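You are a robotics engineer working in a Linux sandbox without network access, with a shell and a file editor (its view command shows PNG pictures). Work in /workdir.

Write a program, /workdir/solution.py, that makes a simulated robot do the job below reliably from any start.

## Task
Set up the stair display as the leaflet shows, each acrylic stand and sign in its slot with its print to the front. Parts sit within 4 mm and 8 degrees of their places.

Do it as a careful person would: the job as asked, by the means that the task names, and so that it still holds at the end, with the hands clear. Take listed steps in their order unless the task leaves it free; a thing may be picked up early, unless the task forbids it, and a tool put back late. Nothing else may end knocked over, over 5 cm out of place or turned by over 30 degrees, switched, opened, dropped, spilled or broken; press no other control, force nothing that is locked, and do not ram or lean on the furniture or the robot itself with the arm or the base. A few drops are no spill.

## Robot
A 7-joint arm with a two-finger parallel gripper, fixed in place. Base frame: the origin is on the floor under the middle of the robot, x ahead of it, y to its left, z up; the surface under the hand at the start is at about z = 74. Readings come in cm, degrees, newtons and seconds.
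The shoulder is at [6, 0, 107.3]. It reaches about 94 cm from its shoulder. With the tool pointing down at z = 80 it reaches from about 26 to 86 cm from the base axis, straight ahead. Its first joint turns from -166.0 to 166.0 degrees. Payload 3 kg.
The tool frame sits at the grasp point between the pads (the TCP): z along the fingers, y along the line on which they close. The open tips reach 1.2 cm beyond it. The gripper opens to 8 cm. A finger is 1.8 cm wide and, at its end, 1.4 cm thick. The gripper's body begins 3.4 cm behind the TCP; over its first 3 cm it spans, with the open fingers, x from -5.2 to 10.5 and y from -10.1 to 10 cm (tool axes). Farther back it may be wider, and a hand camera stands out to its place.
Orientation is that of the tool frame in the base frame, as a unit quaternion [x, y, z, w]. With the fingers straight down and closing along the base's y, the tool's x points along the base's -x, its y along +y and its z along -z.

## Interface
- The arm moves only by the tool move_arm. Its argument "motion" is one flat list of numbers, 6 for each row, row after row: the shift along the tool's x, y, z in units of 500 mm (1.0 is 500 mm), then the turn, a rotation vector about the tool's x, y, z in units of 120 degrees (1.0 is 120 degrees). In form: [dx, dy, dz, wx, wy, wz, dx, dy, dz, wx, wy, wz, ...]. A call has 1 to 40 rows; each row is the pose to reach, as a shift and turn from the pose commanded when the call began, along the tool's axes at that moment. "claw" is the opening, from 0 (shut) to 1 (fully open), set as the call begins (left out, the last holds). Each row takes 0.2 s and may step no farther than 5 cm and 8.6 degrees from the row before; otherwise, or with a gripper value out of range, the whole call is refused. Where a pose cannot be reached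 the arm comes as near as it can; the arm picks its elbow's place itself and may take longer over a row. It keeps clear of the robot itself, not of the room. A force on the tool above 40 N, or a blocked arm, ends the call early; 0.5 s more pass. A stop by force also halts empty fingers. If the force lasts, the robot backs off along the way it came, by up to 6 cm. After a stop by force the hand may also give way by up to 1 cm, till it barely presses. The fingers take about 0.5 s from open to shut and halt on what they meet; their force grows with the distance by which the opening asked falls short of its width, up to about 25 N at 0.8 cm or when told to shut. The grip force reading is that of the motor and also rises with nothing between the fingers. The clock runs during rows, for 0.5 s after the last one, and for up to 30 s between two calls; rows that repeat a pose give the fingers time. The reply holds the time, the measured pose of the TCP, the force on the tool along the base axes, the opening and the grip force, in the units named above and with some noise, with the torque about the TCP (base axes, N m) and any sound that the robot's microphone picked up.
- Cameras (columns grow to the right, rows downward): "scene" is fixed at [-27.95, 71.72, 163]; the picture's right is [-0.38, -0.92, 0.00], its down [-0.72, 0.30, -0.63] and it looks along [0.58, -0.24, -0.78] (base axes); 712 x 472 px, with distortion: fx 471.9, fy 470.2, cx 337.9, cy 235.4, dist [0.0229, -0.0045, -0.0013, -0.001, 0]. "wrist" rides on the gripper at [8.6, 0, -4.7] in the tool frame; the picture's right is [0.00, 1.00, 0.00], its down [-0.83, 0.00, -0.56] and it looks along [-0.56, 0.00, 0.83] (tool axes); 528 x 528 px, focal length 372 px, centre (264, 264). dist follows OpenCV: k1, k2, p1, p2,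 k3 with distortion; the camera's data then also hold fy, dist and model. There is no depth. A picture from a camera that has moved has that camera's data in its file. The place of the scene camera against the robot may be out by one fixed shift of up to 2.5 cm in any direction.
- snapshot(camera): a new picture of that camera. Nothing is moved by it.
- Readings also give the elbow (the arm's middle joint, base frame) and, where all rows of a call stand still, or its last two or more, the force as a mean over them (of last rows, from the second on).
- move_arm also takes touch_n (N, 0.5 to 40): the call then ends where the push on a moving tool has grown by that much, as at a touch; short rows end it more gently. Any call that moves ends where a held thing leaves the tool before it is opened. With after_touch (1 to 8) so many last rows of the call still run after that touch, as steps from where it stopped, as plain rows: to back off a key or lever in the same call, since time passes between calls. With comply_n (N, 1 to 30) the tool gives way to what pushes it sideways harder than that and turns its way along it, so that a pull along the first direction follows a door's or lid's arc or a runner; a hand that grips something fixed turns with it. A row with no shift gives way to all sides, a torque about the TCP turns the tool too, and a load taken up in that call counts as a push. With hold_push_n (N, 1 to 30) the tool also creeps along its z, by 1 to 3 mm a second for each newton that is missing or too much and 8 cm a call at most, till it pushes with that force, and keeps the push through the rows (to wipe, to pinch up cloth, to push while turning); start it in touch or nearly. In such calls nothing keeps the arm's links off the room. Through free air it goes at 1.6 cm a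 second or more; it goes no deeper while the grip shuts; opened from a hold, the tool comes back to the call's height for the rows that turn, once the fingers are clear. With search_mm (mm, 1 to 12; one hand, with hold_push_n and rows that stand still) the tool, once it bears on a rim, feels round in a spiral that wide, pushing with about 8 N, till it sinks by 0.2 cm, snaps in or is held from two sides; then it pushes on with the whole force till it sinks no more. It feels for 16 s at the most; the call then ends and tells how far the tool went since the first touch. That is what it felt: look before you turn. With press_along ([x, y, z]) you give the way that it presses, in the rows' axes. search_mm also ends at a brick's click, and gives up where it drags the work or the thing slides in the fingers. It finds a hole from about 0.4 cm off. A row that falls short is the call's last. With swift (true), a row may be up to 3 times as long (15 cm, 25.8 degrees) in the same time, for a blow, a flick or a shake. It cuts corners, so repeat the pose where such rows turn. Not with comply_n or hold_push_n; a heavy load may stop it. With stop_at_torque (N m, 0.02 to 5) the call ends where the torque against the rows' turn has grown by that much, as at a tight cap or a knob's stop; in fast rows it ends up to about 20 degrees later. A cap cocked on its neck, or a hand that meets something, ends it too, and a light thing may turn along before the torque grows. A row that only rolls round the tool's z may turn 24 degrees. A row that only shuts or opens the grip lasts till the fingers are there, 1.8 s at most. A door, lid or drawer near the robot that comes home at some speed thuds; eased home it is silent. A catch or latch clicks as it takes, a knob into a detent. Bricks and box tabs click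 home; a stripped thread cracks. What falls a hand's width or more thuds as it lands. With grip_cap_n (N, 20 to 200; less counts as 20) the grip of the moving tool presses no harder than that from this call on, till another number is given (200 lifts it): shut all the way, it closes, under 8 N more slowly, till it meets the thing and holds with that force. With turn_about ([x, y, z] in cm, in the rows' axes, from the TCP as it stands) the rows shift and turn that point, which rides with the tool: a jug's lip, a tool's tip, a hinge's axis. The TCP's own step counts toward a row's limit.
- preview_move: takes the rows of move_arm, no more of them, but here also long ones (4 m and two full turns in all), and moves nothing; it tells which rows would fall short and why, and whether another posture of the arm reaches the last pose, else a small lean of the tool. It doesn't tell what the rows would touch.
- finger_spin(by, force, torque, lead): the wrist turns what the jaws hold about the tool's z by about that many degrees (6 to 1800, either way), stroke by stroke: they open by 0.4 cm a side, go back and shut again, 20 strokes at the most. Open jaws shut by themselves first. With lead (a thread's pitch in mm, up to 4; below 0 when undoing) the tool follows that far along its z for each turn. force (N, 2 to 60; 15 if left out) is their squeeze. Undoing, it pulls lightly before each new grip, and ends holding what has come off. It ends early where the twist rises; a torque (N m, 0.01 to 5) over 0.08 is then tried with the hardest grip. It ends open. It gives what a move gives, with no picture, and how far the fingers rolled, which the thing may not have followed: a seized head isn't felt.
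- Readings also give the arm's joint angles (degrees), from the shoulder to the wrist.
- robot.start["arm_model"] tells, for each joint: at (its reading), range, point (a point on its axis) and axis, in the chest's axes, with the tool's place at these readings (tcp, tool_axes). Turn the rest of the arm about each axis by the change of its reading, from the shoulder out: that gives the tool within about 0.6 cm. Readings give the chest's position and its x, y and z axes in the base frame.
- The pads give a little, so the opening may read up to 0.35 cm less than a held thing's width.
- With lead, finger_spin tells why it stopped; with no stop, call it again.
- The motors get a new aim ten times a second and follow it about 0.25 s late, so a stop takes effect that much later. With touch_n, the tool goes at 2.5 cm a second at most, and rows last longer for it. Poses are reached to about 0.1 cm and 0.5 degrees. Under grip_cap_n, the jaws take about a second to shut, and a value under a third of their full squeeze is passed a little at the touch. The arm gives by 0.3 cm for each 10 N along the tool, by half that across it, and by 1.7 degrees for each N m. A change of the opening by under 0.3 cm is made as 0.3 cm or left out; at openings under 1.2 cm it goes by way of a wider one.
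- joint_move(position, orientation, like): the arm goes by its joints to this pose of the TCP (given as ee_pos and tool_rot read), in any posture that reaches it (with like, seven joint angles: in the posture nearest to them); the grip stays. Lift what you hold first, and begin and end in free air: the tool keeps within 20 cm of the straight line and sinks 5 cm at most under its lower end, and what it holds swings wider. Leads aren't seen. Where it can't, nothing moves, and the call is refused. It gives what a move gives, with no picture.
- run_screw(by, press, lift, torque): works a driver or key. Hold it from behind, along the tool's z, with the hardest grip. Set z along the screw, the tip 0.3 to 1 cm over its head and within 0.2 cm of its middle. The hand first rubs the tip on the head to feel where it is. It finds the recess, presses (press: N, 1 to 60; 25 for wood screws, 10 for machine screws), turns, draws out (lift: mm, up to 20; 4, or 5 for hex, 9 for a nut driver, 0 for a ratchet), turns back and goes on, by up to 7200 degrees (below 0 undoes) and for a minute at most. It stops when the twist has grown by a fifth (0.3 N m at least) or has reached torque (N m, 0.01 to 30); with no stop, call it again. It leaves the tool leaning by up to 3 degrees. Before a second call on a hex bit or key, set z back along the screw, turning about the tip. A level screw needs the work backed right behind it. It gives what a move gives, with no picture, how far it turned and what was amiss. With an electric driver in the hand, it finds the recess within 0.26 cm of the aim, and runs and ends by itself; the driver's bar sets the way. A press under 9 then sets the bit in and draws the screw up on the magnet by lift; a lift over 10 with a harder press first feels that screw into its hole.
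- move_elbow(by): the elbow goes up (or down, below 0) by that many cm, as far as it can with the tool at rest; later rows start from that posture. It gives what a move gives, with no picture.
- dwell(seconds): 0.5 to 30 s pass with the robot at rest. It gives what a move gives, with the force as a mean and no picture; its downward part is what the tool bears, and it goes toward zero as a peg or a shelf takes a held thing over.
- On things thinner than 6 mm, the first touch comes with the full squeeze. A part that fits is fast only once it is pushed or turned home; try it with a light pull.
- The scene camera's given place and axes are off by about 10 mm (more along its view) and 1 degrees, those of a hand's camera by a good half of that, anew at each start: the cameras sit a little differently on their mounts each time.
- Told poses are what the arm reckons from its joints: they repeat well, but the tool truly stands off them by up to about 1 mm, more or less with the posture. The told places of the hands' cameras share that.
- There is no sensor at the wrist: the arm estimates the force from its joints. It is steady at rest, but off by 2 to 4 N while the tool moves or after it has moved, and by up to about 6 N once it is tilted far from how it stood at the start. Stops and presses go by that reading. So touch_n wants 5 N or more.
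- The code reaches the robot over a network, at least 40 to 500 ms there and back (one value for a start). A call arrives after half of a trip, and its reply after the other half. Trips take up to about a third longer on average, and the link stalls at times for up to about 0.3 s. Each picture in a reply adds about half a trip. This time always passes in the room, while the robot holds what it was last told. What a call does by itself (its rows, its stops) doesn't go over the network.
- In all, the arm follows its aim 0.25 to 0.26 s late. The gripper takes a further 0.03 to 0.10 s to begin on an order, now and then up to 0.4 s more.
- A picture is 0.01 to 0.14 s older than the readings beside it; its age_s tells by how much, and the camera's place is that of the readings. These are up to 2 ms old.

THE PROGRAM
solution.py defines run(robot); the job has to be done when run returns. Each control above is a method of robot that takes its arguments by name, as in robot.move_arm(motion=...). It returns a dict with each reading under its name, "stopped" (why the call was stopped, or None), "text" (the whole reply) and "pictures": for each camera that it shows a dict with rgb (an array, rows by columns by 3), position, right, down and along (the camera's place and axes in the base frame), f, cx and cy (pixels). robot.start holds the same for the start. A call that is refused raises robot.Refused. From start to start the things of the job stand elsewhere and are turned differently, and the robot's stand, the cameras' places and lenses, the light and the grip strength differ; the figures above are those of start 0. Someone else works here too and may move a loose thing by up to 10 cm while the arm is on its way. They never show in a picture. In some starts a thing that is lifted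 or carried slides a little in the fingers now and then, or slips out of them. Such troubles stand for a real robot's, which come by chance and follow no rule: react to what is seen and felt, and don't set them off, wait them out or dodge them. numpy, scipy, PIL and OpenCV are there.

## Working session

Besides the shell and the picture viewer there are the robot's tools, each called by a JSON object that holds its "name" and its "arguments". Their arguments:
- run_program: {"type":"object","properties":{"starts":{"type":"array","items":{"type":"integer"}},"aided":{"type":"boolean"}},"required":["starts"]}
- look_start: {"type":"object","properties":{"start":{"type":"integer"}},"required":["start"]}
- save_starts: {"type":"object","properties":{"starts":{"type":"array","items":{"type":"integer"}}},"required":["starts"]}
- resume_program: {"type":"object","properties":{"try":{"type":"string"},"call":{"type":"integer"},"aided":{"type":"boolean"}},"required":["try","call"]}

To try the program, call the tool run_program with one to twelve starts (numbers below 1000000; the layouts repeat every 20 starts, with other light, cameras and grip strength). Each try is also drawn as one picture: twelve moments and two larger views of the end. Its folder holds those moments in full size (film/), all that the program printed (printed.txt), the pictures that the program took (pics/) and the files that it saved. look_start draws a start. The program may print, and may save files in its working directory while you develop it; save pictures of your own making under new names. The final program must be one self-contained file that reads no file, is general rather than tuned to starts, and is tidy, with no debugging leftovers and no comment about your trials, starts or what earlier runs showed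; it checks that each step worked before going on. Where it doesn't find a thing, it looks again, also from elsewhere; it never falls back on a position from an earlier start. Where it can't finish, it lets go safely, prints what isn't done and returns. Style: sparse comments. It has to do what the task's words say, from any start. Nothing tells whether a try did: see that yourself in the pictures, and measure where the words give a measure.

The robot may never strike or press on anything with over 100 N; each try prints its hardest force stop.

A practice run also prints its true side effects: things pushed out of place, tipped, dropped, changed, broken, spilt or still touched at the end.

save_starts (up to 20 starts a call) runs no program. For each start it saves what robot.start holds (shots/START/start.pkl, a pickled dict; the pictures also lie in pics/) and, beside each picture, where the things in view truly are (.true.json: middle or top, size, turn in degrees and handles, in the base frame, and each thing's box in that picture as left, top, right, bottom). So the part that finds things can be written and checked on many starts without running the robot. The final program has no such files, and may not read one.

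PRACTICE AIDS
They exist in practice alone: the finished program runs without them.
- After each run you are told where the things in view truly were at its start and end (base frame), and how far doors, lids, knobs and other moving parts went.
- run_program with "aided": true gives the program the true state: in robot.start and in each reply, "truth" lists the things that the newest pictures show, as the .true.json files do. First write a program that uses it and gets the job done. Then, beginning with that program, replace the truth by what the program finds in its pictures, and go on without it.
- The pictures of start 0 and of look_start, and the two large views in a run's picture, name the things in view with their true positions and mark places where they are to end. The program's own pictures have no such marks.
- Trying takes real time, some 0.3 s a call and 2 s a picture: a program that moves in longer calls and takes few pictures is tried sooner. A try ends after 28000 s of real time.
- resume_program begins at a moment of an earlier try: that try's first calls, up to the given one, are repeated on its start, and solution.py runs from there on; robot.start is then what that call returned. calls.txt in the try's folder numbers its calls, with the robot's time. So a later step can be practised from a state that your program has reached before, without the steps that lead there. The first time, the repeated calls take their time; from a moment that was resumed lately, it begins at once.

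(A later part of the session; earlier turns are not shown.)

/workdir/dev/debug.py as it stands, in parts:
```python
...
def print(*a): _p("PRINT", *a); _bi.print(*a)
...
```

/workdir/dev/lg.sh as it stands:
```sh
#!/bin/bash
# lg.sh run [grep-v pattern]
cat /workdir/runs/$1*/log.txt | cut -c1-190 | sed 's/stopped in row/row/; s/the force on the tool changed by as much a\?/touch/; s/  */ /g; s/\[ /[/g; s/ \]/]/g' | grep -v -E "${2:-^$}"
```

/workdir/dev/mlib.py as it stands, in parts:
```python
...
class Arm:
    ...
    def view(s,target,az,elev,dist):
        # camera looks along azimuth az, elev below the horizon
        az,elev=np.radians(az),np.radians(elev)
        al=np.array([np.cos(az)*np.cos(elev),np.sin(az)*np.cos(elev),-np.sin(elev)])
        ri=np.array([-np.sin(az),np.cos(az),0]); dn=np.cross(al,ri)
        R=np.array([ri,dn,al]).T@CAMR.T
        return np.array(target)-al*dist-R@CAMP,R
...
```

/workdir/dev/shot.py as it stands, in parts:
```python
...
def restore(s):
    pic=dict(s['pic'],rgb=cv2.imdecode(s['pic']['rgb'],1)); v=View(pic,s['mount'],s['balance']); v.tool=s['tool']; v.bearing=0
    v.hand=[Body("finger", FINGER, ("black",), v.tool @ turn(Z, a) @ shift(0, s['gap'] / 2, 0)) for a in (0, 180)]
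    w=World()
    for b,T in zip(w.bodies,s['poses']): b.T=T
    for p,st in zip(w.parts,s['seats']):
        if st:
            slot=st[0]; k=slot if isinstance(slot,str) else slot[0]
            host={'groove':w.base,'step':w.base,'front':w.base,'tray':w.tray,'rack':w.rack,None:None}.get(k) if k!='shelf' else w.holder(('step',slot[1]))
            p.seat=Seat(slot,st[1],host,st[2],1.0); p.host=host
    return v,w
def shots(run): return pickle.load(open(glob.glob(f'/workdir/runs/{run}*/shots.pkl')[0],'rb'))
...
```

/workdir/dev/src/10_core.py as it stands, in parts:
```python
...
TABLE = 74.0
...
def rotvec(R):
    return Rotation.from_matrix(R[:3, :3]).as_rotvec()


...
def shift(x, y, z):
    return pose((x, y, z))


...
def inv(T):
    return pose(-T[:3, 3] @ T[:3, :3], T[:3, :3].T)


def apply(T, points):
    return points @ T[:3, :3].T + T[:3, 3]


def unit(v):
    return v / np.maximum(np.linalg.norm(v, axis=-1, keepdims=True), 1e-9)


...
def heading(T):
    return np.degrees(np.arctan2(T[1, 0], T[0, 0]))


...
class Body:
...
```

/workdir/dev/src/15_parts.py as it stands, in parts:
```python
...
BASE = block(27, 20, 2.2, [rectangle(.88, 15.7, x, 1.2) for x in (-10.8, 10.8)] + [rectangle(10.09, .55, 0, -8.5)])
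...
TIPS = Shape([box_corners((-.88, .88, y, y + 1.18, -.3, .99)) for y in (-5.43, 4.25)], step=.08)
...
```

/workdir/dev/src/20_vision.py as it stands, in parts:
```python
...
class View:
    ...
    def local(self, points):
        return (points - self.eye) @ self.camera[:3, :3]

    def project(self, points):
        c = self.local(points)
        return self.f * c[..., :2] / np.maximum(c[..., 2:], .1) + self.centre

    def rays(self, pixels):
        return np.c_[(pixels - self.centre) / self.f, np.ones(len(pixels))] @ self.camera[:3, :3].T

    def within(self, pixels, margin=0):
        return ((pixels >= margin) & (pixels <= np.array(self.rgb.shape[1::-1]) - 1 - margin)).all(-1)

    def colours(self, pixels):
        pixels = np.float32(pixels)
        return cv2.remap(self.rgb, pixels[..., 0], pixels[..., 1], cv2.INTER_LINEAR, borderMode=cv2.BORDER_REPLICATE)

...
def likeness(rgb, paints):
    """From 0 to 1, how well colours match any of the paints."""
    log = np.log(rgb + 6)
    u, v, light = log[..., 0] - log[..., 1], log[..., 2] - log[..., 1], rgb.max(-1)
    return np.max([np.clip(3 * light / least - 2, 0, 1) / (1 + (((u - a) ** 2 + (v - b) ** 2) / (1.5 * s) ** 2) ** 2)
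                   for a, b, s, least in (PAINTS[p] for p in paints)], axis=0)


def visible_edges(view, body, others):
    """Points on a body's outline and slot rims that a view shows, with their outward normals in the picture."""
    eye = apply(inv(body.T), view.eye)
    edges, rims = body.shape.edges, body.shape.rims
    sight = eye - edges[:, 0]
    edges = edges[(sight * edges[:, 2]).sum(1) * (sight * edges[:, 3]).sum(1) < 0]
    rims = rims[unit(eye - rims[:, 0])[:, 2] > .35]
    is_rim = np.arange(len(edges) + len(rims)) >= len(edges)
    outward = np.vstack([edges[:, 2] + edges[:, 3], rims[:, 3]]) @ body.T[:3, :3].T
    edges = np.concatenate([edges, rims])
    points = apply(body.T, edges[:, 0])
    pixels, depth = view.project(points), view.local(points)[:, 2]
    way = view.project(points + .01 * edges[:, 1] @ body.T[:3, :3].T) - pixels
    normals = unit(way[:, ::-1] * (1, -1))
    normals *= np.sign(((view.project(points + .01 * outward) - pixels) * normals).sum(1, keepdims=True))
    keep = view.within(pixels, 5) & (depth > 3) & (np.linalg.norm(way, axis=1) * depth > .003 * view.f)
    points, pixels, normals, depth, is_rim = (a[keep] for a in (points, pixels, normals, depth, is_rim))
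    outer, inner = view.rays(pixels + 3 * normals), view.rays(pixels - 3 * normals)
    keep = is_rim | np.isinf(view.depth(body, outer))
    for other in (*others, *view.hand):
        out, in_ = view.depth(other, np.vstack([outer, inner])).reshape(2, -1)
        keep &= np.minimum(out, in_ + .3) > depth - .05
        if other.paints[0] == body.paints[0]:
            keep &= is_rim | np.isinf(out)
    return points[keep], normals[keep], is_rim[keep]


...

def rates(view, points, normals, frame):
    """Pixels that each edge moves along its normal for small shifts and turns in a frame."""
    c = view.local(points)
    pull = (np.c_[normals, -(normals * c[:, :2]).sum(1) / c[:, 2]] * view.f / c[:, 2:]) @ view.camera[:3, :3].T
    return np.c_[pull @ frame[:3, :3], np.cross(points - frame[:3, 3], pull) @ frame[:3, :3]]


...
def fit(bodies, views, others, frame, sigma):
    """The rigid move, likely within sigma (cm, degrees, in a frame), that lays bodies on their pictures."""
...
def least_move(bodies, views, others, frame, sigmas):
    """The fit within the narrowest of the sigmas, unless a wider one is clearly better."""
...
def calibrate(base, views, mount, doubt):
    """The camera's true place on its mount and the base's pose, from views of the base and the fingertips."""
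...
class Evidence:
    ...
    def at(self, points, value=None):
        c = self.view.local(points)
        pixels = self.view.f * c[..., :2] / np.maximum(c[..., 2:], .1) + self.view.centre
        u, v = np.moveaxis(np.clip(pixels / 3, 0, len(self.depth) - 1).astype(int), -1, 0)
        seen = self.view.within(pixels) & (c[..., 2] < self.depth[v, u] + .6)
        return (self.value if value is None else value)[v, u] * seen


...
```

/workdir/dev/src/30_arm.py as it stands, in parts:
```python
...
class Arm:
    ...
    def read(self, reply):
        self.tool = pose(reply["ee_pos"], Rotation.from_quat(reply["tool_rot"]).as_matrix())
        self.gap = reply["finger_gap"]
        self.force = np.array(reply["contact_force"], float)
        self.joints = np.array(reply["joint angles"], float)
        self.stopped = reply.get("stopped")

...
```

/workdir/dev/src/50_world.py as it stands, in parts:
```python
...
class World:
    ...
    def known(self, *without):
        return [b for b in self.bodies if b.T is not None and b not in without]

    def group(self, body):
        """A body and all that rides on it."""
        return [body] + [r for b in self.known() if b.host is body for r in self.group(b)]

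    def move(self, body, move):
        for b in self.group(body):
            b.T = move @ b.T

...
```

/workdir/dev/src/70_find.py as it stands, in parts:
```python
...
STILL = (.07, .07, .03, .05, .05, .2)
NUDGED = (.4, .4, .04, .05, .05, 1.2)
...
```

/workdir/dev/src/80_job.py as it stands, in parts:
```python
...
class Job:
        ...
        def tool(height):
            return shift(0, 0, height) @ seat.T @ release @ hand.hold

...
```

```bash
cd /workdir; dev/lg.sh 012_start36 'truth|detect' | sed -n 1,140p | cut -c1-150
```

```text
[21 48s p10] survey mount [-0.03 -0.43 0.58] [-0.1 -0.8 0.4] base [62.44 17.58 76.19] [0. 0. 175.3] bare 1210 [5, 1, 3, 2, 7, 0, 4, 8, 6]
[22 48s p10] STEP side panel c0.5 w0.8 tcp[5.7 9.8 0.] tilt15/15 -> ('groove', -1) True rel0.0/0
[24 52s p11] fit rack+2 v1 q0.81/0.74 n280 [0.01 -0.01 -0.01] [-0. 0. -0.1]
[24 52s p11] fit side panel+0 v1 q0.88/0.85 n97 [0. -0.01 -0.] [0. 0.1 0.]
[28 59s p11] picked gap 0.8 q [28. 57. 8. 65. 0. 44. -28.]
[30 63s p12] fit side panel+0 v1 q0.90/0.90 n57 [-0.02 -0.03 -0.01] [0.1 0.5 0.1]
[30 63s p12] fit base+0 v1 q0.87/0.87 n177 [0.01 -0.12 -0.01] [0. -0. 0.1]
[33 69s p12] stop: row 9: touch [] [72.68, 9.96, 85.7] [-1.0, 1.4, 1.6] 0.8
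[34 71s p12] stop: row 6: touch [] [72.73, 9.86, 85.47] [-2.3, -2.1, 1.6] 0.8
[35 73s p12] stop: row 8: touch [] [72.71, 9.7, 84.72] [-0.5, 1.8, -0.6] 0.8
[35 73s p12] insert True left 0.16 of 1.4 off [0.27 -0.1] [-0.5 1.8 -0.6]
[38 76s p13] fit base+1 v1 q0.72/0.76 n275 [-0.1 -0.02 0.] [0. -0. 0.4]
[38 76s p13] fit side panel+0 v1 q0.83/0.85 n100 [0.03 -0.02 0.37] [-0.1 3.6 0.]
[38 76s p13] fault side panel high
[40 79s p14] fit base+1 v2 q0.77/0.79 n634 [0. -0.03 -0.01] [-0. -0. 0.1]
[40 79s p14] fit side panel+0 v2 q0.78/0.80 n180 [0.07 -0.01 0.47] [-0. 4.3 -0.1]
[40 79s p14] fault side panel high
[40 79s p14] PRESS side panel
[42 89s p14] stop: row 25: touch [] [73.28, 15.73, 84.23] [0.9, -0.5, 1.3] 0.0
[47 97s p15] fit base+1 v1 q0.33/0.94 n133 [0.03 -0.03 -0.] [0. 0. -0.]
[47 97s p15] fit side panel+0 v1 q0.82/0.82 n106 [-0.03 -0.02 0.04] [-0.2 0. -0.1]
[48 97s p15] STEP side panel c1.5 w0.8 tcp[5.7 9.8 0.] tilt15/15 -> ('groove', 1) True rel0.0/0
[50 100s p16] fit rack+1 v1 q0.84/0.87 n221 [-0.09 -0.02 0.] [0. -0. 0.1]
[50 100s p16] fit side panel+0 v1 q0.86/0.83 n97 [0.01 -0. -0.01] [-0. 0.1 0.]
[54 108s p16] picked gap 0.8 q [24. 68. 13. 46. -4. 54. -31.]
[56 112s p17] fit side panel+0 v1 q0.80/0.79 n61 [-0.03 -0.03 -0.02] [-0. 1.1 0.1]
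[56 112s p17] fit base+1 v1 q0.91/0.90 n180 [0.01 -0.16 -0.01] [0. 0. -0.]
[59 117s p17] stop: row 9: touch [] [51.3, 11.75, 85.66] [-0.9, 0.9, 0.6] 0.8
[60 119s p17] stop: row 6: touch [] [51.27, 11.63, 85.45] [-2.0, -2.6, 2.2] 0.8
[61 121s p17] stop: row 4: touch [] [51.31, 11.64, 85.43] [-1.1, -1.6, 1.9] 0.8
[61 121s p17] insert True left 0.72 of 1.4 off [0. -0.06] [-1.1 -1.6 1.9]
[64 124s p18] fit base+2 v1 q0.80/0.91 n282 [0. -0.01 0.01] [0. -0. -0.]
[64 124s p18] fit side panel+0 v1 q0.71/0.71 n100 [0.01 -0.01 0.01] [0.1 0.2 0.2]
[65 124s p18] STEP shelf c0.1 w4.4 tcp[0.1 0. 0.5] tilt12/12 -> ('step', 0) True rel0.0/0
[67 128s p19] fit shelf+0 v1 q0.91/0.90 n148 [0.01 -0.02 -0.03] [-0. -0. -0.]
[71 135s p19] picked gap 4.35 q [14. 29. 24. 132. -37. 35. -17.]
[73 139s p20] fit shelf+0 v1 q0.78/0.76 n89 [-0.02 -0.02 -0.64] [-0.2 -0.3 0.1]
[73 139s p20] fit base+2 v1 q0.88/0.92 n53 [-0.01 0.11 -0.] [-0. 0. 0.1]
[76 143s p21] fit shelf+0 v1 q0.81/0.78 n89 [-0. 0. -0.] [-0.3 -0. -0.1]
[76 143s p21] fit base+2 v1 q0.94/0.93 n78 [0. -0.02 -0.02] [0. 0. 0.1]
[78 147s p21] stop: row 9: touch [] [63.07, 21.96, 80.58] [0.4, -0.9, 1.4] 4.31
[79 149s p21] stop: row 5: touch [] [63.06, 21.99, 80.56] [0.6, -2.2, 0.0] 4.31
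[79 149s p21] insert False left 0.63 of 1.0 off [0.05 -0.02] [0.6 -2.2 0.]
[83 152s p22] fit shelf+0 v1 q0.79/0.76 n91 [0.06 0.01 0.04] [-0.5 3.4 -0.]
[83 152s p22] fit base+2 v1 q0.95/0.95 n64 [-0.02 -0.01 -0.01] [0. 0. -0.]
[85 156s p22] stop: row 9: touch [] [62.89, 21.95, 80.53] [0.7, -0.9, 2.6] 4.33
[86 158s p22] stop: row 6: touch [] [62.86, 21.96, 80.52] [1.4, -1.4, 1.0] 4.33
[86 158s p22] insert False left 0.64 of 1.0 off [0.18 -0.06] [1.4 -1.4 1.]
[90 161s p23] fit shelf+0 v1 q0.83/0.82 n92 [0.06 0.01 0.03] [-0.3 2.8 0.1]
[90 161s p23] fit base+2 v1 q0.93/0.95 n55 [0.01 0. -0.01] [0. 0. -0.]
[92 165s p23] stop: row 9: touch [] [62.98, 21.98, 80.51] [0.1, -0.5, 2.7] 4.33
[93 167s p23] stop: row 5: touch [] [63.0, 21.97, 80.5] [0.1, 0.7, 1.9] 4.33
[93 167s p23] insert False left 0.67 of 1.0 off [0.07 -0.03] [0.1 0.7 1.9]
[97 171s p24] fit shelf+0 v1 q0.80/0.78 n95 [0.05 0.01 0.] [-0.3 2.8 0.2]
[97 171s p24] fit base+2 v1 q0.96/0.96 n55 [0. 0.01 -0.01] [0. 0. -0.]
[99 174s p24] stop: row 7: touch [] [62.7, 21.96, 80.73] [1.1, -0.4, -0.7] 4.33
[100 176s p24] stop: row 7: touch [] [62.76, 21.98, 80.46] [-0.5, -0.1, 1.5] 4.33
[101 178s p24] stop: row 6: touch [] [62.79, 21.96, 80.45] [0.1, 0.0, 1.7] 4.33
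[101 178s p24] insert False left 0.63 of 1.0 off [-0.05 -0.04] [0.1 0. 1.7]
[105 182s p25] fit shelf+0 v1 q0.78/0.76 n97 [0.06 0. 0.03] [0.1 3.2 0.]
[105 182s p25] fit base+2 v1 q0.92/0.93 n49 [-0.06 0.02 0.02] [-0. 0. -0.]
[107 185s p25] stop: row 7: touch [] [62.87, 22.11, 80.88] [1.5, -0.1, 0.8] 4.33
[108 187s p25] stop: row 6: touch [] [62.89, 22.11, 80.85] [0.9, 0.2, 1.8] 4.33
[108 187s p25] insert False left 1.04 of 1.0 off [-0.05 0.03] [0.9 0.2 1.8]
[112 190s p26] fit shelf+0 v1 q0.73/0.71 n103 [0.09 0. 0.01] [0.3 4.8 -0.2]
[112 190s p26] fit base+2 v1 q0.94/0.94 n29 [-0.01 -0.01 0.] [-0. 0. -0.]
[114 195s p26] stop: row 11: touch [] [62.71, 21.96, 79.91] [0.8, 0.0, 2.5] 4.33
[114 195s p26] insert True left 0.12 of 1.0 off [0.02 0.08] [0.8 0. 2.5]
[117 198s p27] fit base+3 v1 q0.76/0.65 n324 [0.06 0.04 0.03] [-0. -0. -0.]
[117 198s p27] fit shelf+0 v1 q0.90/0.90 n190 [0.01 -0.01 -0.01] [-0.4 -0.1 -0.]
[118 198s p27] STEP shelf c0.2 w4.4 tcp[-0.1 0. 0.5] tilt12/12 -> ('step', 1) True rel0.0/0
[120 202s p28] fit shelf+0 v1 q0.87/0.87 n162 [-0.18 0.04 -0.05] [-0. -0. 0.]
[124 209s p28] picked gap 4.35 q [40. 64. 25. 73. -27. 38. -10.]
[126 214s p29] fit shelf+0 v1 q0.54/0.57 n63 [-0.05 -0.03 -0.26] [0. 0.3 0.]
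[126 214s p29] fit base+3 v1 q0.60/0.00 n7 [0.02 -0.04 0.] [0. 0. -0.1]
[126 214s p29] fit base+3 v1 q0.60/0.00 n7 [0.14 -0.04 0.] [0. -0. 0.]
[132 227s p32] PRINT shelf: the base is not where it was
[134 235s p33] fit shelf+0 v1 q0.74/0.76 n61 [0.03 -0.02 -0.] [0.4 0.1 -0.1]
[137 240s p33] insert True left -0.03 of 0.0 off [-0.04 0.03] [1.2 0.4 1.3]
[140 243s p34] fit shelf+0 v1 q0.86/0.85 n157 [0.09 0.04 -0.04] [-1.5 -0.2 0.2]
[141 243s p34] STEP shelf c0.0 w4.4 tcp[-0. 0. 0.3] tilt1/0 -> ('step', 1) True rel0.0/0
[143 245s p35] fit shelf+0 v1 q0.84/0.83 n180 [0. -0. 0.] [0. 0. -0.]
[147 251s p35] picked gap 4.35 q [28. 56. 34. 90. -40. 48. 80.]
[149 258s p36] fit shelf+0 v1 q0.64/0.61 n73 [-0.01 -0.02 0.02] [0.1 0.1 0.2]
[149 258s p36] fit base+3 v1 q0.75/0.78 n170 [0.05 -0.03 -0.02] [-0. 0. -0.1]
[152 262s p37] fit shelf+0 v1 q0.77/0.72 n67 [-0. -0. 0.01] [-0.1 0. 0.]
[152 262s p37] fit base+3 v1 q0.94/0.95 n137 [-0.06 -0.01 -0.01] [-0. -0. 0.1]
[154 266s p37] insert True left 0.07 of 1.0 off [0.03 -0.05] [-0.4 0.1 2.7]
[157 269s p38] fit base+4 v1 q0.79/0.79 n412 [0.01 -0.02 -0.01] [-0. -0. 0.]
[157 269s p38] fit shelf+0 v1 q0.87/0.86 n143 [-0.01 -0.01 0.02] [-0.2 -0. 0.]
[158 269s p38] STEP shelf c0.4 w4.4 tcp[-0.1 0. 0.5] tilt12/12 -> ('step', 2) True rel0.0/0
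[160 274s p39] fit shelf+0 v1 q0.86/0.86 n162 [0.01 0.05 -0.05] [-0. -0. 0.1]
[164 280s p39] picked gap 4.35 q [17. 78. 49. 60. -48. 53. -34.]
[166 285s p40] fit shelf+0 v1 q0.59/0.60 n50 [-0. -0.02 0.01] [-0.3 -0.2 0.]
[166 285s p40] fit base+4 v1 q0.84/0.63 n55 [0. 0.05 -0.01] [-0. -0. -0.1]
[169 291s p40] insert True left 0.04 of 1.0 off [0.02 -0.02] [-0.8 0.2 2.4]
[172 294s p41] fit base+5 v1 q0.82/0.71 n340 [-0.01 -0.03 0.03] [0. 0. 0.1]
[172 294s p41] fit shelf+0 v1 q0.83/0.82 n140 [-0. 0.01 0.] [0.1 0. 0.1]
[173 294s p41] STEP cloud c0.1 w0.5 tcp[0. 4.4 0.] tilt0/0 -> ('shelf', 2, 0) True rel0.0/0
[175 298s p42] fit tray+10 v1 q0.55/0.56 n546 [-0.02 -0.03 0.01] [-0. 0. -0.]
[175 298s p42] fit cloud+0 v1 q0.76/0.78 n52 [-0.02 0. 0.02] [-0. -0.1 -0.]
[179 306s p42] picked gap 0.5 q [-75. 39. 52. 128. -53. 38. -64.]
[181 310s p43] fit cloud+0 v1 q0.72/0.72 n34 [0.01 -0.02 0.01] [-0.1 0.4 0.1]
[181 310s p43] fit base+5 v1 q0.83/0.31 n280 [0.06 0.06 0.02] [-0. 0. -0.]
[184 316s p43] insert True left 0.01 of 1.0 off [-0.05 0.04] [0.2 -0.5 2.7]
[187 319s p44] fit base+6 v1 q0.86/0.87 n336 [0. -0.04 -0.] [0. 0. 0.1]
[187 319s p44] fit cloud+0 v1 q0.87/0.87 n28 [0. -0. 0.] [-0. -0. -0.1]
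[188 319s p44] STEP star c0.3 w0.5 tcp[0. 5. 0.] tilt0/0 -> ('shelf', 2, 1) True rel0.0/0
[190 324s p45] fit tray+9 v1 q0.67/0.91 n381 [-0. -0.02 0.02] [0. 0. 0.]
[190 324s p45] fit star+0 v1 q0.63/0.65 n70 [-0.03 -0. 0.02] [0.2 0.1 0.]
[194 331s p45] picked gap 0.5 q [-76. 28. 56. 144. -53. 29. -55.]
[196 335s p46] fit star+0 v1 q0.72/0.73 n46 [-0.03 -0.03 -0.02] [-0. 0.9 0.1]
[196 335s p46] fit base+6 v1 q0.90/0.88 n376 [-0.01 0.03 -0.] [-0. 0. 0.]
[199 338s p47] fit star+0 v1 q0.73/0.74 n52 [-0.01 -0.01 0.] [0. 0.2 -0.]
[199 338s p47] fit base+6 v1 q0.87/0.89 n295 [0.02 0. 0.01] [0. 0. -0.1]
[201 343s p47] insert True left -0.0 of 1.0 off [-0.05 0.03] [0.4 0.5 2.3]
[204 346s p48] fit base+7 v1 q0.86/0.86 n472 [-0.04 -0.02 -0.01] [0. -0. 0.]
[204 346s p48] fit star+0 v1 q0.78/0.78 n66 [0.01 -0. -0.01] [-0. -0. -0.1]
[205 346s p48] STEP fish c0.1 w0.5 tcp[0. 4.4 0.] tilt0/0 -> ('shelf', 2, 2) True rel0.0/0
[207 350s p49] fit tray+8 v1 q0.61/0.87 n263 [-0.02 0.02 0.01] [-0. -0. 0.1]
[207 350s p49] fit fish+0 v1 q0.75/0.73 n63 [-0.01 0. 0.01] [0. -0. 0.1]
[211 358s p49] picked gap 0.5 q [-58. 38. 52. 129. -53. 38. -47.]
[213 362s p50] fit fish+0 v1 q0.68/0.70 n54 [-0.01 -0.03 -0.] [0. 0.8 0.1]
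[213 362s p50] fit base+7 v1 q0.87/0.80 n500 [0.01 0. 0.] [-0. 0. -0.]
[216 366s p51] fit fish+0 v1 q0.70/0.70 n58 [0. -0. 0.01] [-0. 0.4 -0.]
[216 366s p51] fit base+7 v1 q0.80/0.73 n430 [0.02 -0. 0.01] [-0. 0. -0.]
[218 371s p51] insert True left 0.07 of 1.0 off [-0.04 0.01] [-0.3 2.1 5.2]
[221 374s p52] fit base+8 v1 q0.79/0.78 n607 [-0.04 -0.03 -0.] [0. -0. 0.]
[221 374s p52] fit fish+0 v1 q0.84/0.84 n60 [-0. -0.01 0.01] [0.1 -0. -0.2]
[222 374s p52] STEP cat c1.5 w0.5 tcp[-1.1 5.5 0.] tilt30/30 -> ('shelf', 1, 0) True rel0.0/0
[224 379s p53] fit tray+7 v1 q0.67/0.58 n134 [-0. 0. 0.] [0. 0. -0.]
[224 379s p53] fit cat+0 v1 q0.87/0.89 n62 [0. 0.01 0.] [-0.1 -0. -0.1]
[228 386s p53] picked gap 0.5 q [-61. 22. 45. 141. -73. 48. -35.]
[230 391s p54] fit cat+0 v1 q0.82/0.82 n51 [-0. -0.03 -0.] [0. -0.1 0.1]
[230 391s p54] fit base+8 v1 q0.74/0.84 n709 [-0.03 -0. -0.01] [0. -0. 0.1]
[233 395s p55] fit cat+0 v1 q0.85/0.87 n51 [-0. -0. -0.] [0. -0.3 0.]
[233 395s p55] fit base+8 v1 q0.76/0.80 n454 [-0. 0.02 -0.01] [-0. -0. -0.]
[235 400s p55] insert True left 0.02 of 1.0 off [-0.01 0.03] [-1.7 -0.1 4.6]
[238 404s p56] fit base+9 v1 q0.74/0.86 n873 [-0.01 -0.03 0.02] [0. -0. -0.]
[238 404s p56] fit cat+0 v1 q0.79/0.83 n50 [-0.03 -0.01 0.02] [0.1 -0.5 -0.]
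```

```bash
cd /workdir; cp -r dev/src dev/src_v12; python3 - <<'E'
import re
p='dev/src/20_vision.py'; s=open(p).read()
old=s[s.index('def visible_edges'):s.index('def rates')]
new='''OUTLINE, CREASE, RIM = range(3)


def model_edges(body, eye):
    """The edges of a body that stand out for an eye: their points, directions, outer sides and kinds."""
    eye = apply(inv(body.T), eye)
    edges, rims = body.shape.edges, body.shape.rims
    facing = ((eye - edges[:, :1]) * edges[:, 2:]).sum(2) > 0
    outline = (facing[:, 0] != facing[:, 1]) & (apply(body.T, edges[:, 0])[:, 2] > TABLE + .25)
    crease = np.zeros(len(edges), bool)
    up = edges[:, 2:] @ body.T[2, :3]
    if abs(body.T[2, 2]) > .9 and body.shape is not TIPS:
        # Of what lies flat, the upper edges are sharper than the lower ones.
        outline &= up.min(1) > -.5
        crease = facing.all(1) & (up.max(1) > .5) & (up.min(1) < .5)
    rims = rims[unit(eye - rims[:, 0])[:, 2] > .35]
    outward = np.vstack([edges[outline, 2] + edges[outline, 3],
                         ((edges[:, 2] - edges[:, 3]) * np.sign(up[:, 1:] - up[:, :1]))[crease], rims[:, 3]])
    kinds = np.repeat([OUTLINE, CREASE, RIM], [outline.sum(), crease.sum(), len(rims)])
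    edges = np.concatenate([edges[outline], edges[crease], rims])
    return apply(body.T, edges[:, 0]), edges[:, 1] @ body.T[:3, :3].T, outward @ body.T[:3, :3].T, kinds


def visible_edges(view, body, others):
    """Points on a body's edges that a view shows, with their outward normals in the picture and their kinds."""
    points, along, outward, kinds = model_edges(body, view.eye)
    pixels, depth = view.project(points), view.local(points)[:, 2]
    way = view.project(points + .01 * along) - pixels
    normals = unit(way[:, ::-1] * (1, -1))
    normals *= np.sign(((view.project(points + .01 * outward) - pixels) * normals).sum(1, keepdims=True))
    keep = view.within(pixels, 5) & (depth > 3) & (np.linalg.norm(way, axis=1) * depth > .003 * view.f)
    points, pixels, normals, depth, kinds = (a[keep] for a in (points, pixels, normals, depth, kinds))
    outer, inner = view.rays(pixels + 3 * normals), view.rays(pixels - 3 * normals)
    keep = (kinds != OUTLINE) | np.isinf(view.depth(body, outer))
    for other in (*others, *view.hand):
        out, in_ = view.depth(other, np.vstack([outer, inner])).reshape(2, -1)
        keep &= np.minimum(out, in_ + .3) > depth - .05
        if other.paints[0] == body.paints[0]:
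            keep &= (kinds != OUTLINE) | np.isinf(out)
    return points[keep], normals[keep], kinds[keep]


def edge_scores(view, paints, points, normals, kinds, reach):
    """Along each normal, in half pixels: how much each place looks like the body's edge, and its exact offset."""
    offsets = np.arange(-reach - 3, reach + 3.1, .5)
    pixels = view.project(points)[:, None] + offsets[:, None] * normals[:, None]
    across = normals[:, None, ::-1] * (1, -1)
    rgb = sum(view.colours(pixels + k * across) for k in (-1, 0, 1)) / 3
    change = np.linalg.norm(gaussian_filter1d(rgb, 1.2, axis=1, order=1), axis=2)
    like, light = likeness(rgb, paints), rgb.sum(2)
    before, here, after = change[:, 5:-7], change[:, 6:-6], change[:, 7:-5]
    inside, outside = np.maximum(like[:, 2:-10], like[:, :-12]), np.minimum(like[:, 10:-2], like[:, 12:])
    darker = np.clip(6 * (1 - light[:, 9:-3] / (light[:, 3:-9] + 1)), 0, 1)
    score = (here > before) * (here >= after) * here ** 2 / (here ** 2 + 9) * (.15 + .85 * inside)
    score *= np.choose(kinds[:, None], [1 - .65 * outside, .6 + .4 * darker, darker]) * view.within(pixels[:, 6:-6], 1)
    exact = offsets[6:-6] + .25 * (after - before) / np.maximum(2 * here - before - after, 1e-6)
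    return score, exact


'''
s=s.replace(old,new); open(p,'w').write(s)
E
cat > dev/t15.py <<'E'
exec(open('/workdir/dev/shot.py').read())
# base-group fits of recorded shots, starting from a fixed base pose; with the null quality
S=shots(sys.argv[1]); rng=np.random.default_rng(0)
V=[restore(s)[0] for s in S[:8]]
base=Body('base',BASE,('wood',),S[10]['poses'][0]); m=S[-1]['mount']
for v in V: v.rgb=v.rgb*np.float32(S[-1]['balance']/S[0]['balance']) if v is not None and False else v.rgb
m2,T=calibrate(base,V,m,.25); print('recal',(inv(m)@m2)[:3,3].round(2),np.degrees(rotvec(inv(m)@m2)).round(2),(inv(base.T)@T)[:3,3].round(2),round(heading(inv(base.T)@T),2))
out=[]
for i,s in enumerate(S):
    if i<10: continue
    v,w=restore(s); v.camera=v.told@m2
    if np.linalg.norm(v.tool[:2,3]-T[:2,3])>22: continue
    w.move(w.base,T@inv(w.base.T)); g=w.group(w.base)
    r=fit(g,[v],w.known(*g),w.base.T,np.array(NUDGED)); d=inv(T)@r.move@T
    a=rng.uniform(0,7); N=shift(4*np.cos(a),4*np.sin(a),0)
    null=least_move([b.at(N@b.T) for b in g],[v],w.known(*g),N@T,(STILL,NUDGED))
    out.append(f"{i+1}{'h' if s['held'] else ''}:q{r.quality:.2f}/{null.quality:.2f} n{r.count} {d[0,3]*10:.1f},{d[1,3]*10:.1f},{heading(d):.1f}")
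print(' | '.join(out))
E
for r in 012_start36 012_start0 012_start30 012_start8; do python3 dev/t15.py $r > /tmp/$r.txt 2>&1 & done; wait; cat /tmp/012_start{36,0,30}.txt | cut -c1-2200
```

```text
recal [-0.01  0.    0.01] [0.01 0.02 0.01] [-0.    0.   -0.01] -0.0
Traceback (most recent call last):
  File "/workdir/dev/t15.py", line 11, in <module>
    v,w=restore(s); v.camera=v.told@m2
        ~~~~~~~^^^
  File "<string>", line 10, in restore
TypeError: 'NoneType' object is not subscriptable
recal [ 0.02 -0.04  0.09] [-0.01 -0.03  0.  ] [ 0.01 -0.   -0.09] -0.01
11:q0.92/0.09 n69 0.1,-0.0,-0.0 | 12h:q0.91/0.10 n131 -0.6,0.2,0.0 | 13h:q0.95/0.11 n136 -0.2,0.3,0.0 | 14h:q0.97/0.25 n143 -0.3,-0.0,0.0 | 15h:q0.97/0.39 n141 -0.2,0.1,0.0 | 16h:q0.82/0.33 n186 -0.4,0.0,0.0 | 17:q0.91/0.12 n281 -0.1,0.4,-0.1 | 19:q0.80/0.45 n220 0.2,0.1,0.0 | 20:q0.80/0.25 n166 0.1,-0.2,-0.0 | 21:q0.78/0.17 n195 0.1,-0.4,-0.0 | 22:q0.71/0.38 n165 -0.3,0.1,-0.0 | 23:q0.73/0.17 n105 -0.0,0.1,0.0 | 24:q0.87/0.01 n22 0.2,-0.5,0.0 | 28h:q0.91/0.22 n119 -0.0,-0.4,-0.0 | 29:q0.77/0.21 n200 -0.5,-0.6,-0.1 | 31h:q0.92/0.36 n25 0.5,-0.1,-0.3 | 32h:q0.96/0.01 n53 0.2,-0.1,-0.1 | 33:q0.85/0.39 n312 0.6,-0.3,-0.2 | 35h:q0.92/0.01 n211 0.2,-0.4,-0.2 | 36h:q0.92/0.02 n151 0.3,-0.2,-0.1 | 37:q0.87/0.01 n414 0.2,-0.2,-0.2 | 39h:q0.92/0.22 n150 0.0,-0.3,-0.2 | 40:q0.87/0.05 n378 -0.1,-0.4,-0.2 | 42h:q0.83/0.13 n283 -0.2,-0.6,-0.2 | 43:q0.82/0.02 n382 0.0,-0.1,-0.2 | 45h:q0.88/0.04 n480 0.0,-0.6,-0.2 | 46h:q0.88/0.24 n301 -0.3,-0.6,-0.2 | 47:q0.81/0.29 n567 -0.3,-0.3,-0.1 | 49h:q0.86/0.04 n580 -0.6,-0.1,-0.1 | 50h:q0.82/0.02 n416 -0.3,-0.2,-0.1 | 51:q0.76/0.05 n653 -0.7,-0.9,-0.2 | 53h:q0.79/0.10 n539 0.0,-0.1,-0.1 | 54h:q0.75/0.26 n412 -0.0,-0.2,-0.1 | 55:q0.78/0.01 n621 -0.1,-0.0,-0.1 | 57h:q0.74/0.29 n792 0.3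,0.0,-0.2 | 58h:q0.67/0.04 n544 0.5,-0.4,-0.2 | 59:q0.76/0.29 n903 0.2,0.0,-0.1 | 61h:q0.74/0.08 n638 -0.1,-1.0,-0.1 | 62h:q0.74/0.25 n492 -0.2,-1.0,-0.1 | 63:q0.74/0.03 n864 -0.0,-1.0,-0.2 | 65h:q0.74/0.23 n378 0.4,-0.2,-0.2 | 66h:q0.76/0.05 n269 0.6,-0.2,-0.1 | 67:q0.68/0.05 n537 0.8,-0.2,-0.1 | 69h:q0.72/0.03 n371 0.6,-0.1,-0.1 | 70h:q0.70/0.05 n263 0.6,-0.2,-0.1 | 71:q0.70/0.05 n513 0.8,0.0,0.1 | 73h:q0.72/0.04 n748 0.8,0.1,0.0 | 74h:q0.70/0.07 n316 0.8,-0.0,0.0 | 75h:q0.71/0.23 n315 1.0,-0.0,0.0 | 76:q0.64/0.03 n629 0.9,-0.3,-0.0 | 78h:q0.75/0.03 n560 0.9,-0.4,-0.2 | 79h:q0.59/0.08 n154 0.7,-0.3,-0.1 | 80:q0.66/0.04 n482 0.9,-0.6,-0.2 | 81:q0.76/0.09 n1296 0.9,0.0,-0.0 | 82:q0.67/0.05 n1346 0.1,-0.4,-0.2 | 83:q0.64/0.08 n682 1.0,-0.8,-0.2 | 84:q0.65/0.05 n685 0.5,-0.6,-0.2 | 85:q0.65/0.03 n748 0.8,-0.4,-0.2 | 86:q0.67/0.06 n696 0.8,-0.1,0.1 | 87:q0.66/0.13 n718 0.8,-0.2,0.1
recal [-0.02 -0.    0.02] [-0.    0.03 -0.02] [-0.    0.01 -0.01] 0.03
12h:q0.92/0.39 n163 -0.8,-0.1,0.1 | 13h:q0.92/0.52 n155 -0.8,-0.2,0.0 | 14h:q0.91/0.21 n152 -0.6,-0.6,-0.2 | 15:q0.84/0.15 n293 -0.5,-1.0,-0.2 | 17h:q0.92/0.22 n155 0.5,-0.8,-0.2 | 18:q0.77/0.15 n262 0.4,-1.0,-0.2 | 20h:q0.79/0.01 n24 0.5,-0.9,-0.2 | 21h:q0.96/0.70 n51 -0.5,-1.1,-0.2 | 22:q0.76/0.01 n296 0.0,-1.6,-0.1 | 24h:q0.85/0.01 n213 -0.1,-1.3,-0.2 | 25h:q0.87/0.12 n135 -0.3,-1.8,0.0 | 26:q0.74/0.03 n403 -0.0,-1.9,-0.1 | 28h:q0.89/0.02 n133 0.0,-2.0,-0.1 | 29:q0.88/0.02 n359 -0.2,-1.9,-0.1 | 31h:q0.82/0.24 n472 0.1,-1.6,-0.1 | 32:q0.80/0.09 n631 0.3,-1.9,-0.1 | 34h:q0.81/0.12 n507 0.1,-2.2,-0.1 | 35h:q0.86/0.02 n344 -0.1,-2.2,-0.1 | 36:q0.78/0.03 n619 0.1,-2.3,-0.1 | 38h:q0.83/0.05 n419 0.0,-2.1,-0.1 | 39h:q0.84/0.03 n307 0.2,-2.2,-0.1 | 40:q0.80/0.04 n480 0.1,-2.2,-0.1 | 42h:q0.68/0.27 n753 0.3,-1.1,-0.2 | 43h:q0.68/0.27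 n515 0.5,-1.0,-0.2 | 44:q0.70/0.03 n870 0.5,-1.2,-0.2 | 46h:q0.66/0.03 n808 0.2,-2.1,-0.2 | 47h:q0.62/0.02 n550 0.3,-1.9,-0.2 | 48:q0.65/0.02 n935 0.4,-2.4,-0.2 | 50h:q0.67/0.24 n698 0.3,-2.1,-0.2 | 51h:q0.64/0.25 n495 0.3,-2.1,-0.2 | 52:q0.67/0.24 n770 -0.0,-1.9,-0.2 | 54h:q0.66/0.05 n395 0.8,-1.6,-0.3 | 55h:q0.58/0.09 n274 1.0,-1.8,-0.2 | 56:q0.63/0.13 n522 0.9,-1.6,-0.2 | 58h:q0.65/0.03 n404 0.5,-1.0,-0.2 | 59h:q0.59/0.02 n275 0.6,-1.1,-0.3 | 60:q0.65/0.04 n543 0.6,-1.2,-0.1 | 62h:q0.64/0.03 n735 0.9,-1.4,-0.2 | 63h:q0.61/0.03 n304 0.7,-0.9,-0.2 | 64:q0.62/0.04 n606 0.7,-0.9,-0.1 | 66h:q0.64/0.05 n440 0.4,-1.6,-0.1 | 67h:q0.46/0.15 n147 0.3,-1.2,-0.0 | 68h:q0.69/0.07 n1006 0.4,-1.7,-0.2 | 72h:q0.66/0.04 n454 0.5,-1.4,-0.1 | 73h:q0.48/0.07 n135 0.7,-1.4,-0.1 | 74h:q0.70/0.05 n1002 0.4,-1.9,-0.2 | 78h:q0.64/0.20 n451 0.4,-1.5,-0.1 | 79h:q0.47/0.04 n137 0.4,-1.4,-0.0 | 80h:q0.69/0.04 n1006 0.1,-1.9,-0.2 | 84h:q0.65/0.03 n455 0.5,-1.5,-0.0 | 85h:q0.50/0.07 n136 0.3,-1.3,0.1 | 86h:q0.70/0.31 n1003 0.4,-1.9,-0.2 | 93h:q0.66/0.05 n456 0.3,-1.5,-0.1 | 94h:q0.45/0.02 n133 0.9,-1.1,-0.0 | 95h:q0.70/0.07 n1004 0.4,-1.8,-0.1 | 99h:q0.65/0.06 n455 0.6,-1.5,-0.1 | 100h:q0.49/0.05 n138 0.4,-1.2,-0.1 | 101h:q0.70/0.05 n994 0.5,-2.1,-0.1 | 107h:q0.64/0.26 n458 0.4,-1.6,-0.1 | 108h:q0.50/0.02 n139 0.6,-1.4,-0.1 | 109h:q0.70/0.05 n996 0.4,-2.0,-0.2 | 115
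```

```bash
cd /workdir; sed -i 's/k=slot if isinstance(slot,str) else slot\[0\]/k=slot if slot is None or isinstance(slot,str) else slot[0]/' dev/shot.py; python3 dev/shot.py 012_start30 a 67,66 1.4 2; python3 dev/shot.py 012_start36 b 29,20,30,31 1 2; python3 dev/t15.py 012_start36 | cut -c1-1300
```

```text
recal [-0.01  0.    0.01] [0.01 0.02 0.01] [-0.    0.   -0.01] -0.0
12h:q0.90/0.22 n177 0.1,-0.1,0.0 | 13:q0.80/0.02 n271 -0.9,-2.3,0.6 | 14:q0.85/0.26 n349 -0.7,-2.2,0.6 | 15:q0.35/0.15 n133 -0.2,-2.1,0.5 | 17h:q0.92/0.09 n179 -0.9,-2.4,0.6 | 18:q0.78/0.31 n278 -1.0,-2.5,0.6 | 20h:q0.88/0.00 n51 -0.8,-2.0,0.6 | 21h:q0.94/0.01 n78 -1.0,-2.4,0.7 | 22h:q0.84/0.00 n78 -1.2,-2.4,0.7 | 23h:q0.93/0.56 n55 -0.9,-2.2,0.6 | 24h:q0.85/0.00 n56 -0.8,-2.1,0.6 | 25h:q0.85/0.56 n59 -1.7,-2.1,0.6 | 26h:q0.51/0.33 n59 -1.2,-2.2,0.7 | 27:q0.78/0.30 n324 -1.2,-2.0,0.6 | 29h:q0.00/0.02 n0 0.0,0.0,0.0 | 30h:q0.00/0.00 n0 0.0,0.0,0.0 | 31h:q0.00/0.00 n0 0.0,0.0,0.0 | 32h:q0.00/0.01 n0 0.0,0.0,0.0 | 36h:q0.80/0.01 n164 -0.3,-2.5,0.5 | 37h:q0.94/0.45 n139 -1.2,-2.4,0.7 | 38:q0.79/0.33 n412 -1.1,-2.7,0.7 | 40h:q0.76/0.15 n70 -0.6,-1.7,0.3 | 41:q0.84/0.02 n340 -1.3,-2.6,0.7 | 43h:q0.83/0.02 n279 -0.7,-1.8,0.6 | 44:q0.86/0.02 n348 -0.7,-2.3,0.7 | 46h:q0.88/0.27 n395 -0.9,-1.9,0.7 | 47h:q0.87/0.02 n297 -0.6,-1.9,0.6 | 48:q0.85/0.07 n497 -1.0,-2.2,0.7 | 49:q0.85/0.10 n97 -0.9,-3.4,0.5 | 50h:q0.87/0.02 n505 -0.9,-2.0,0.6 | 51h:q0.82/0.04 n427 -0.7,-2.2,0.6 | 52:q0.81/0.28 n624 -1.1,-2.5,0.6 | 54h:q0.74/0.02 n708 -1.3,-2.4,0.7 | 55h:q0.75/0.02 n498 -1.3,-2.2,0.7 | 56:q0.73/0.06 n872 -1.4,-2.6,0.7 | 58h:q0.70/0.11 n751 -1.5,-2.6,0.7 | 59h:q0.68/0.02 n500 -1.5,-2.5,0.7 | 60:q0.
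```

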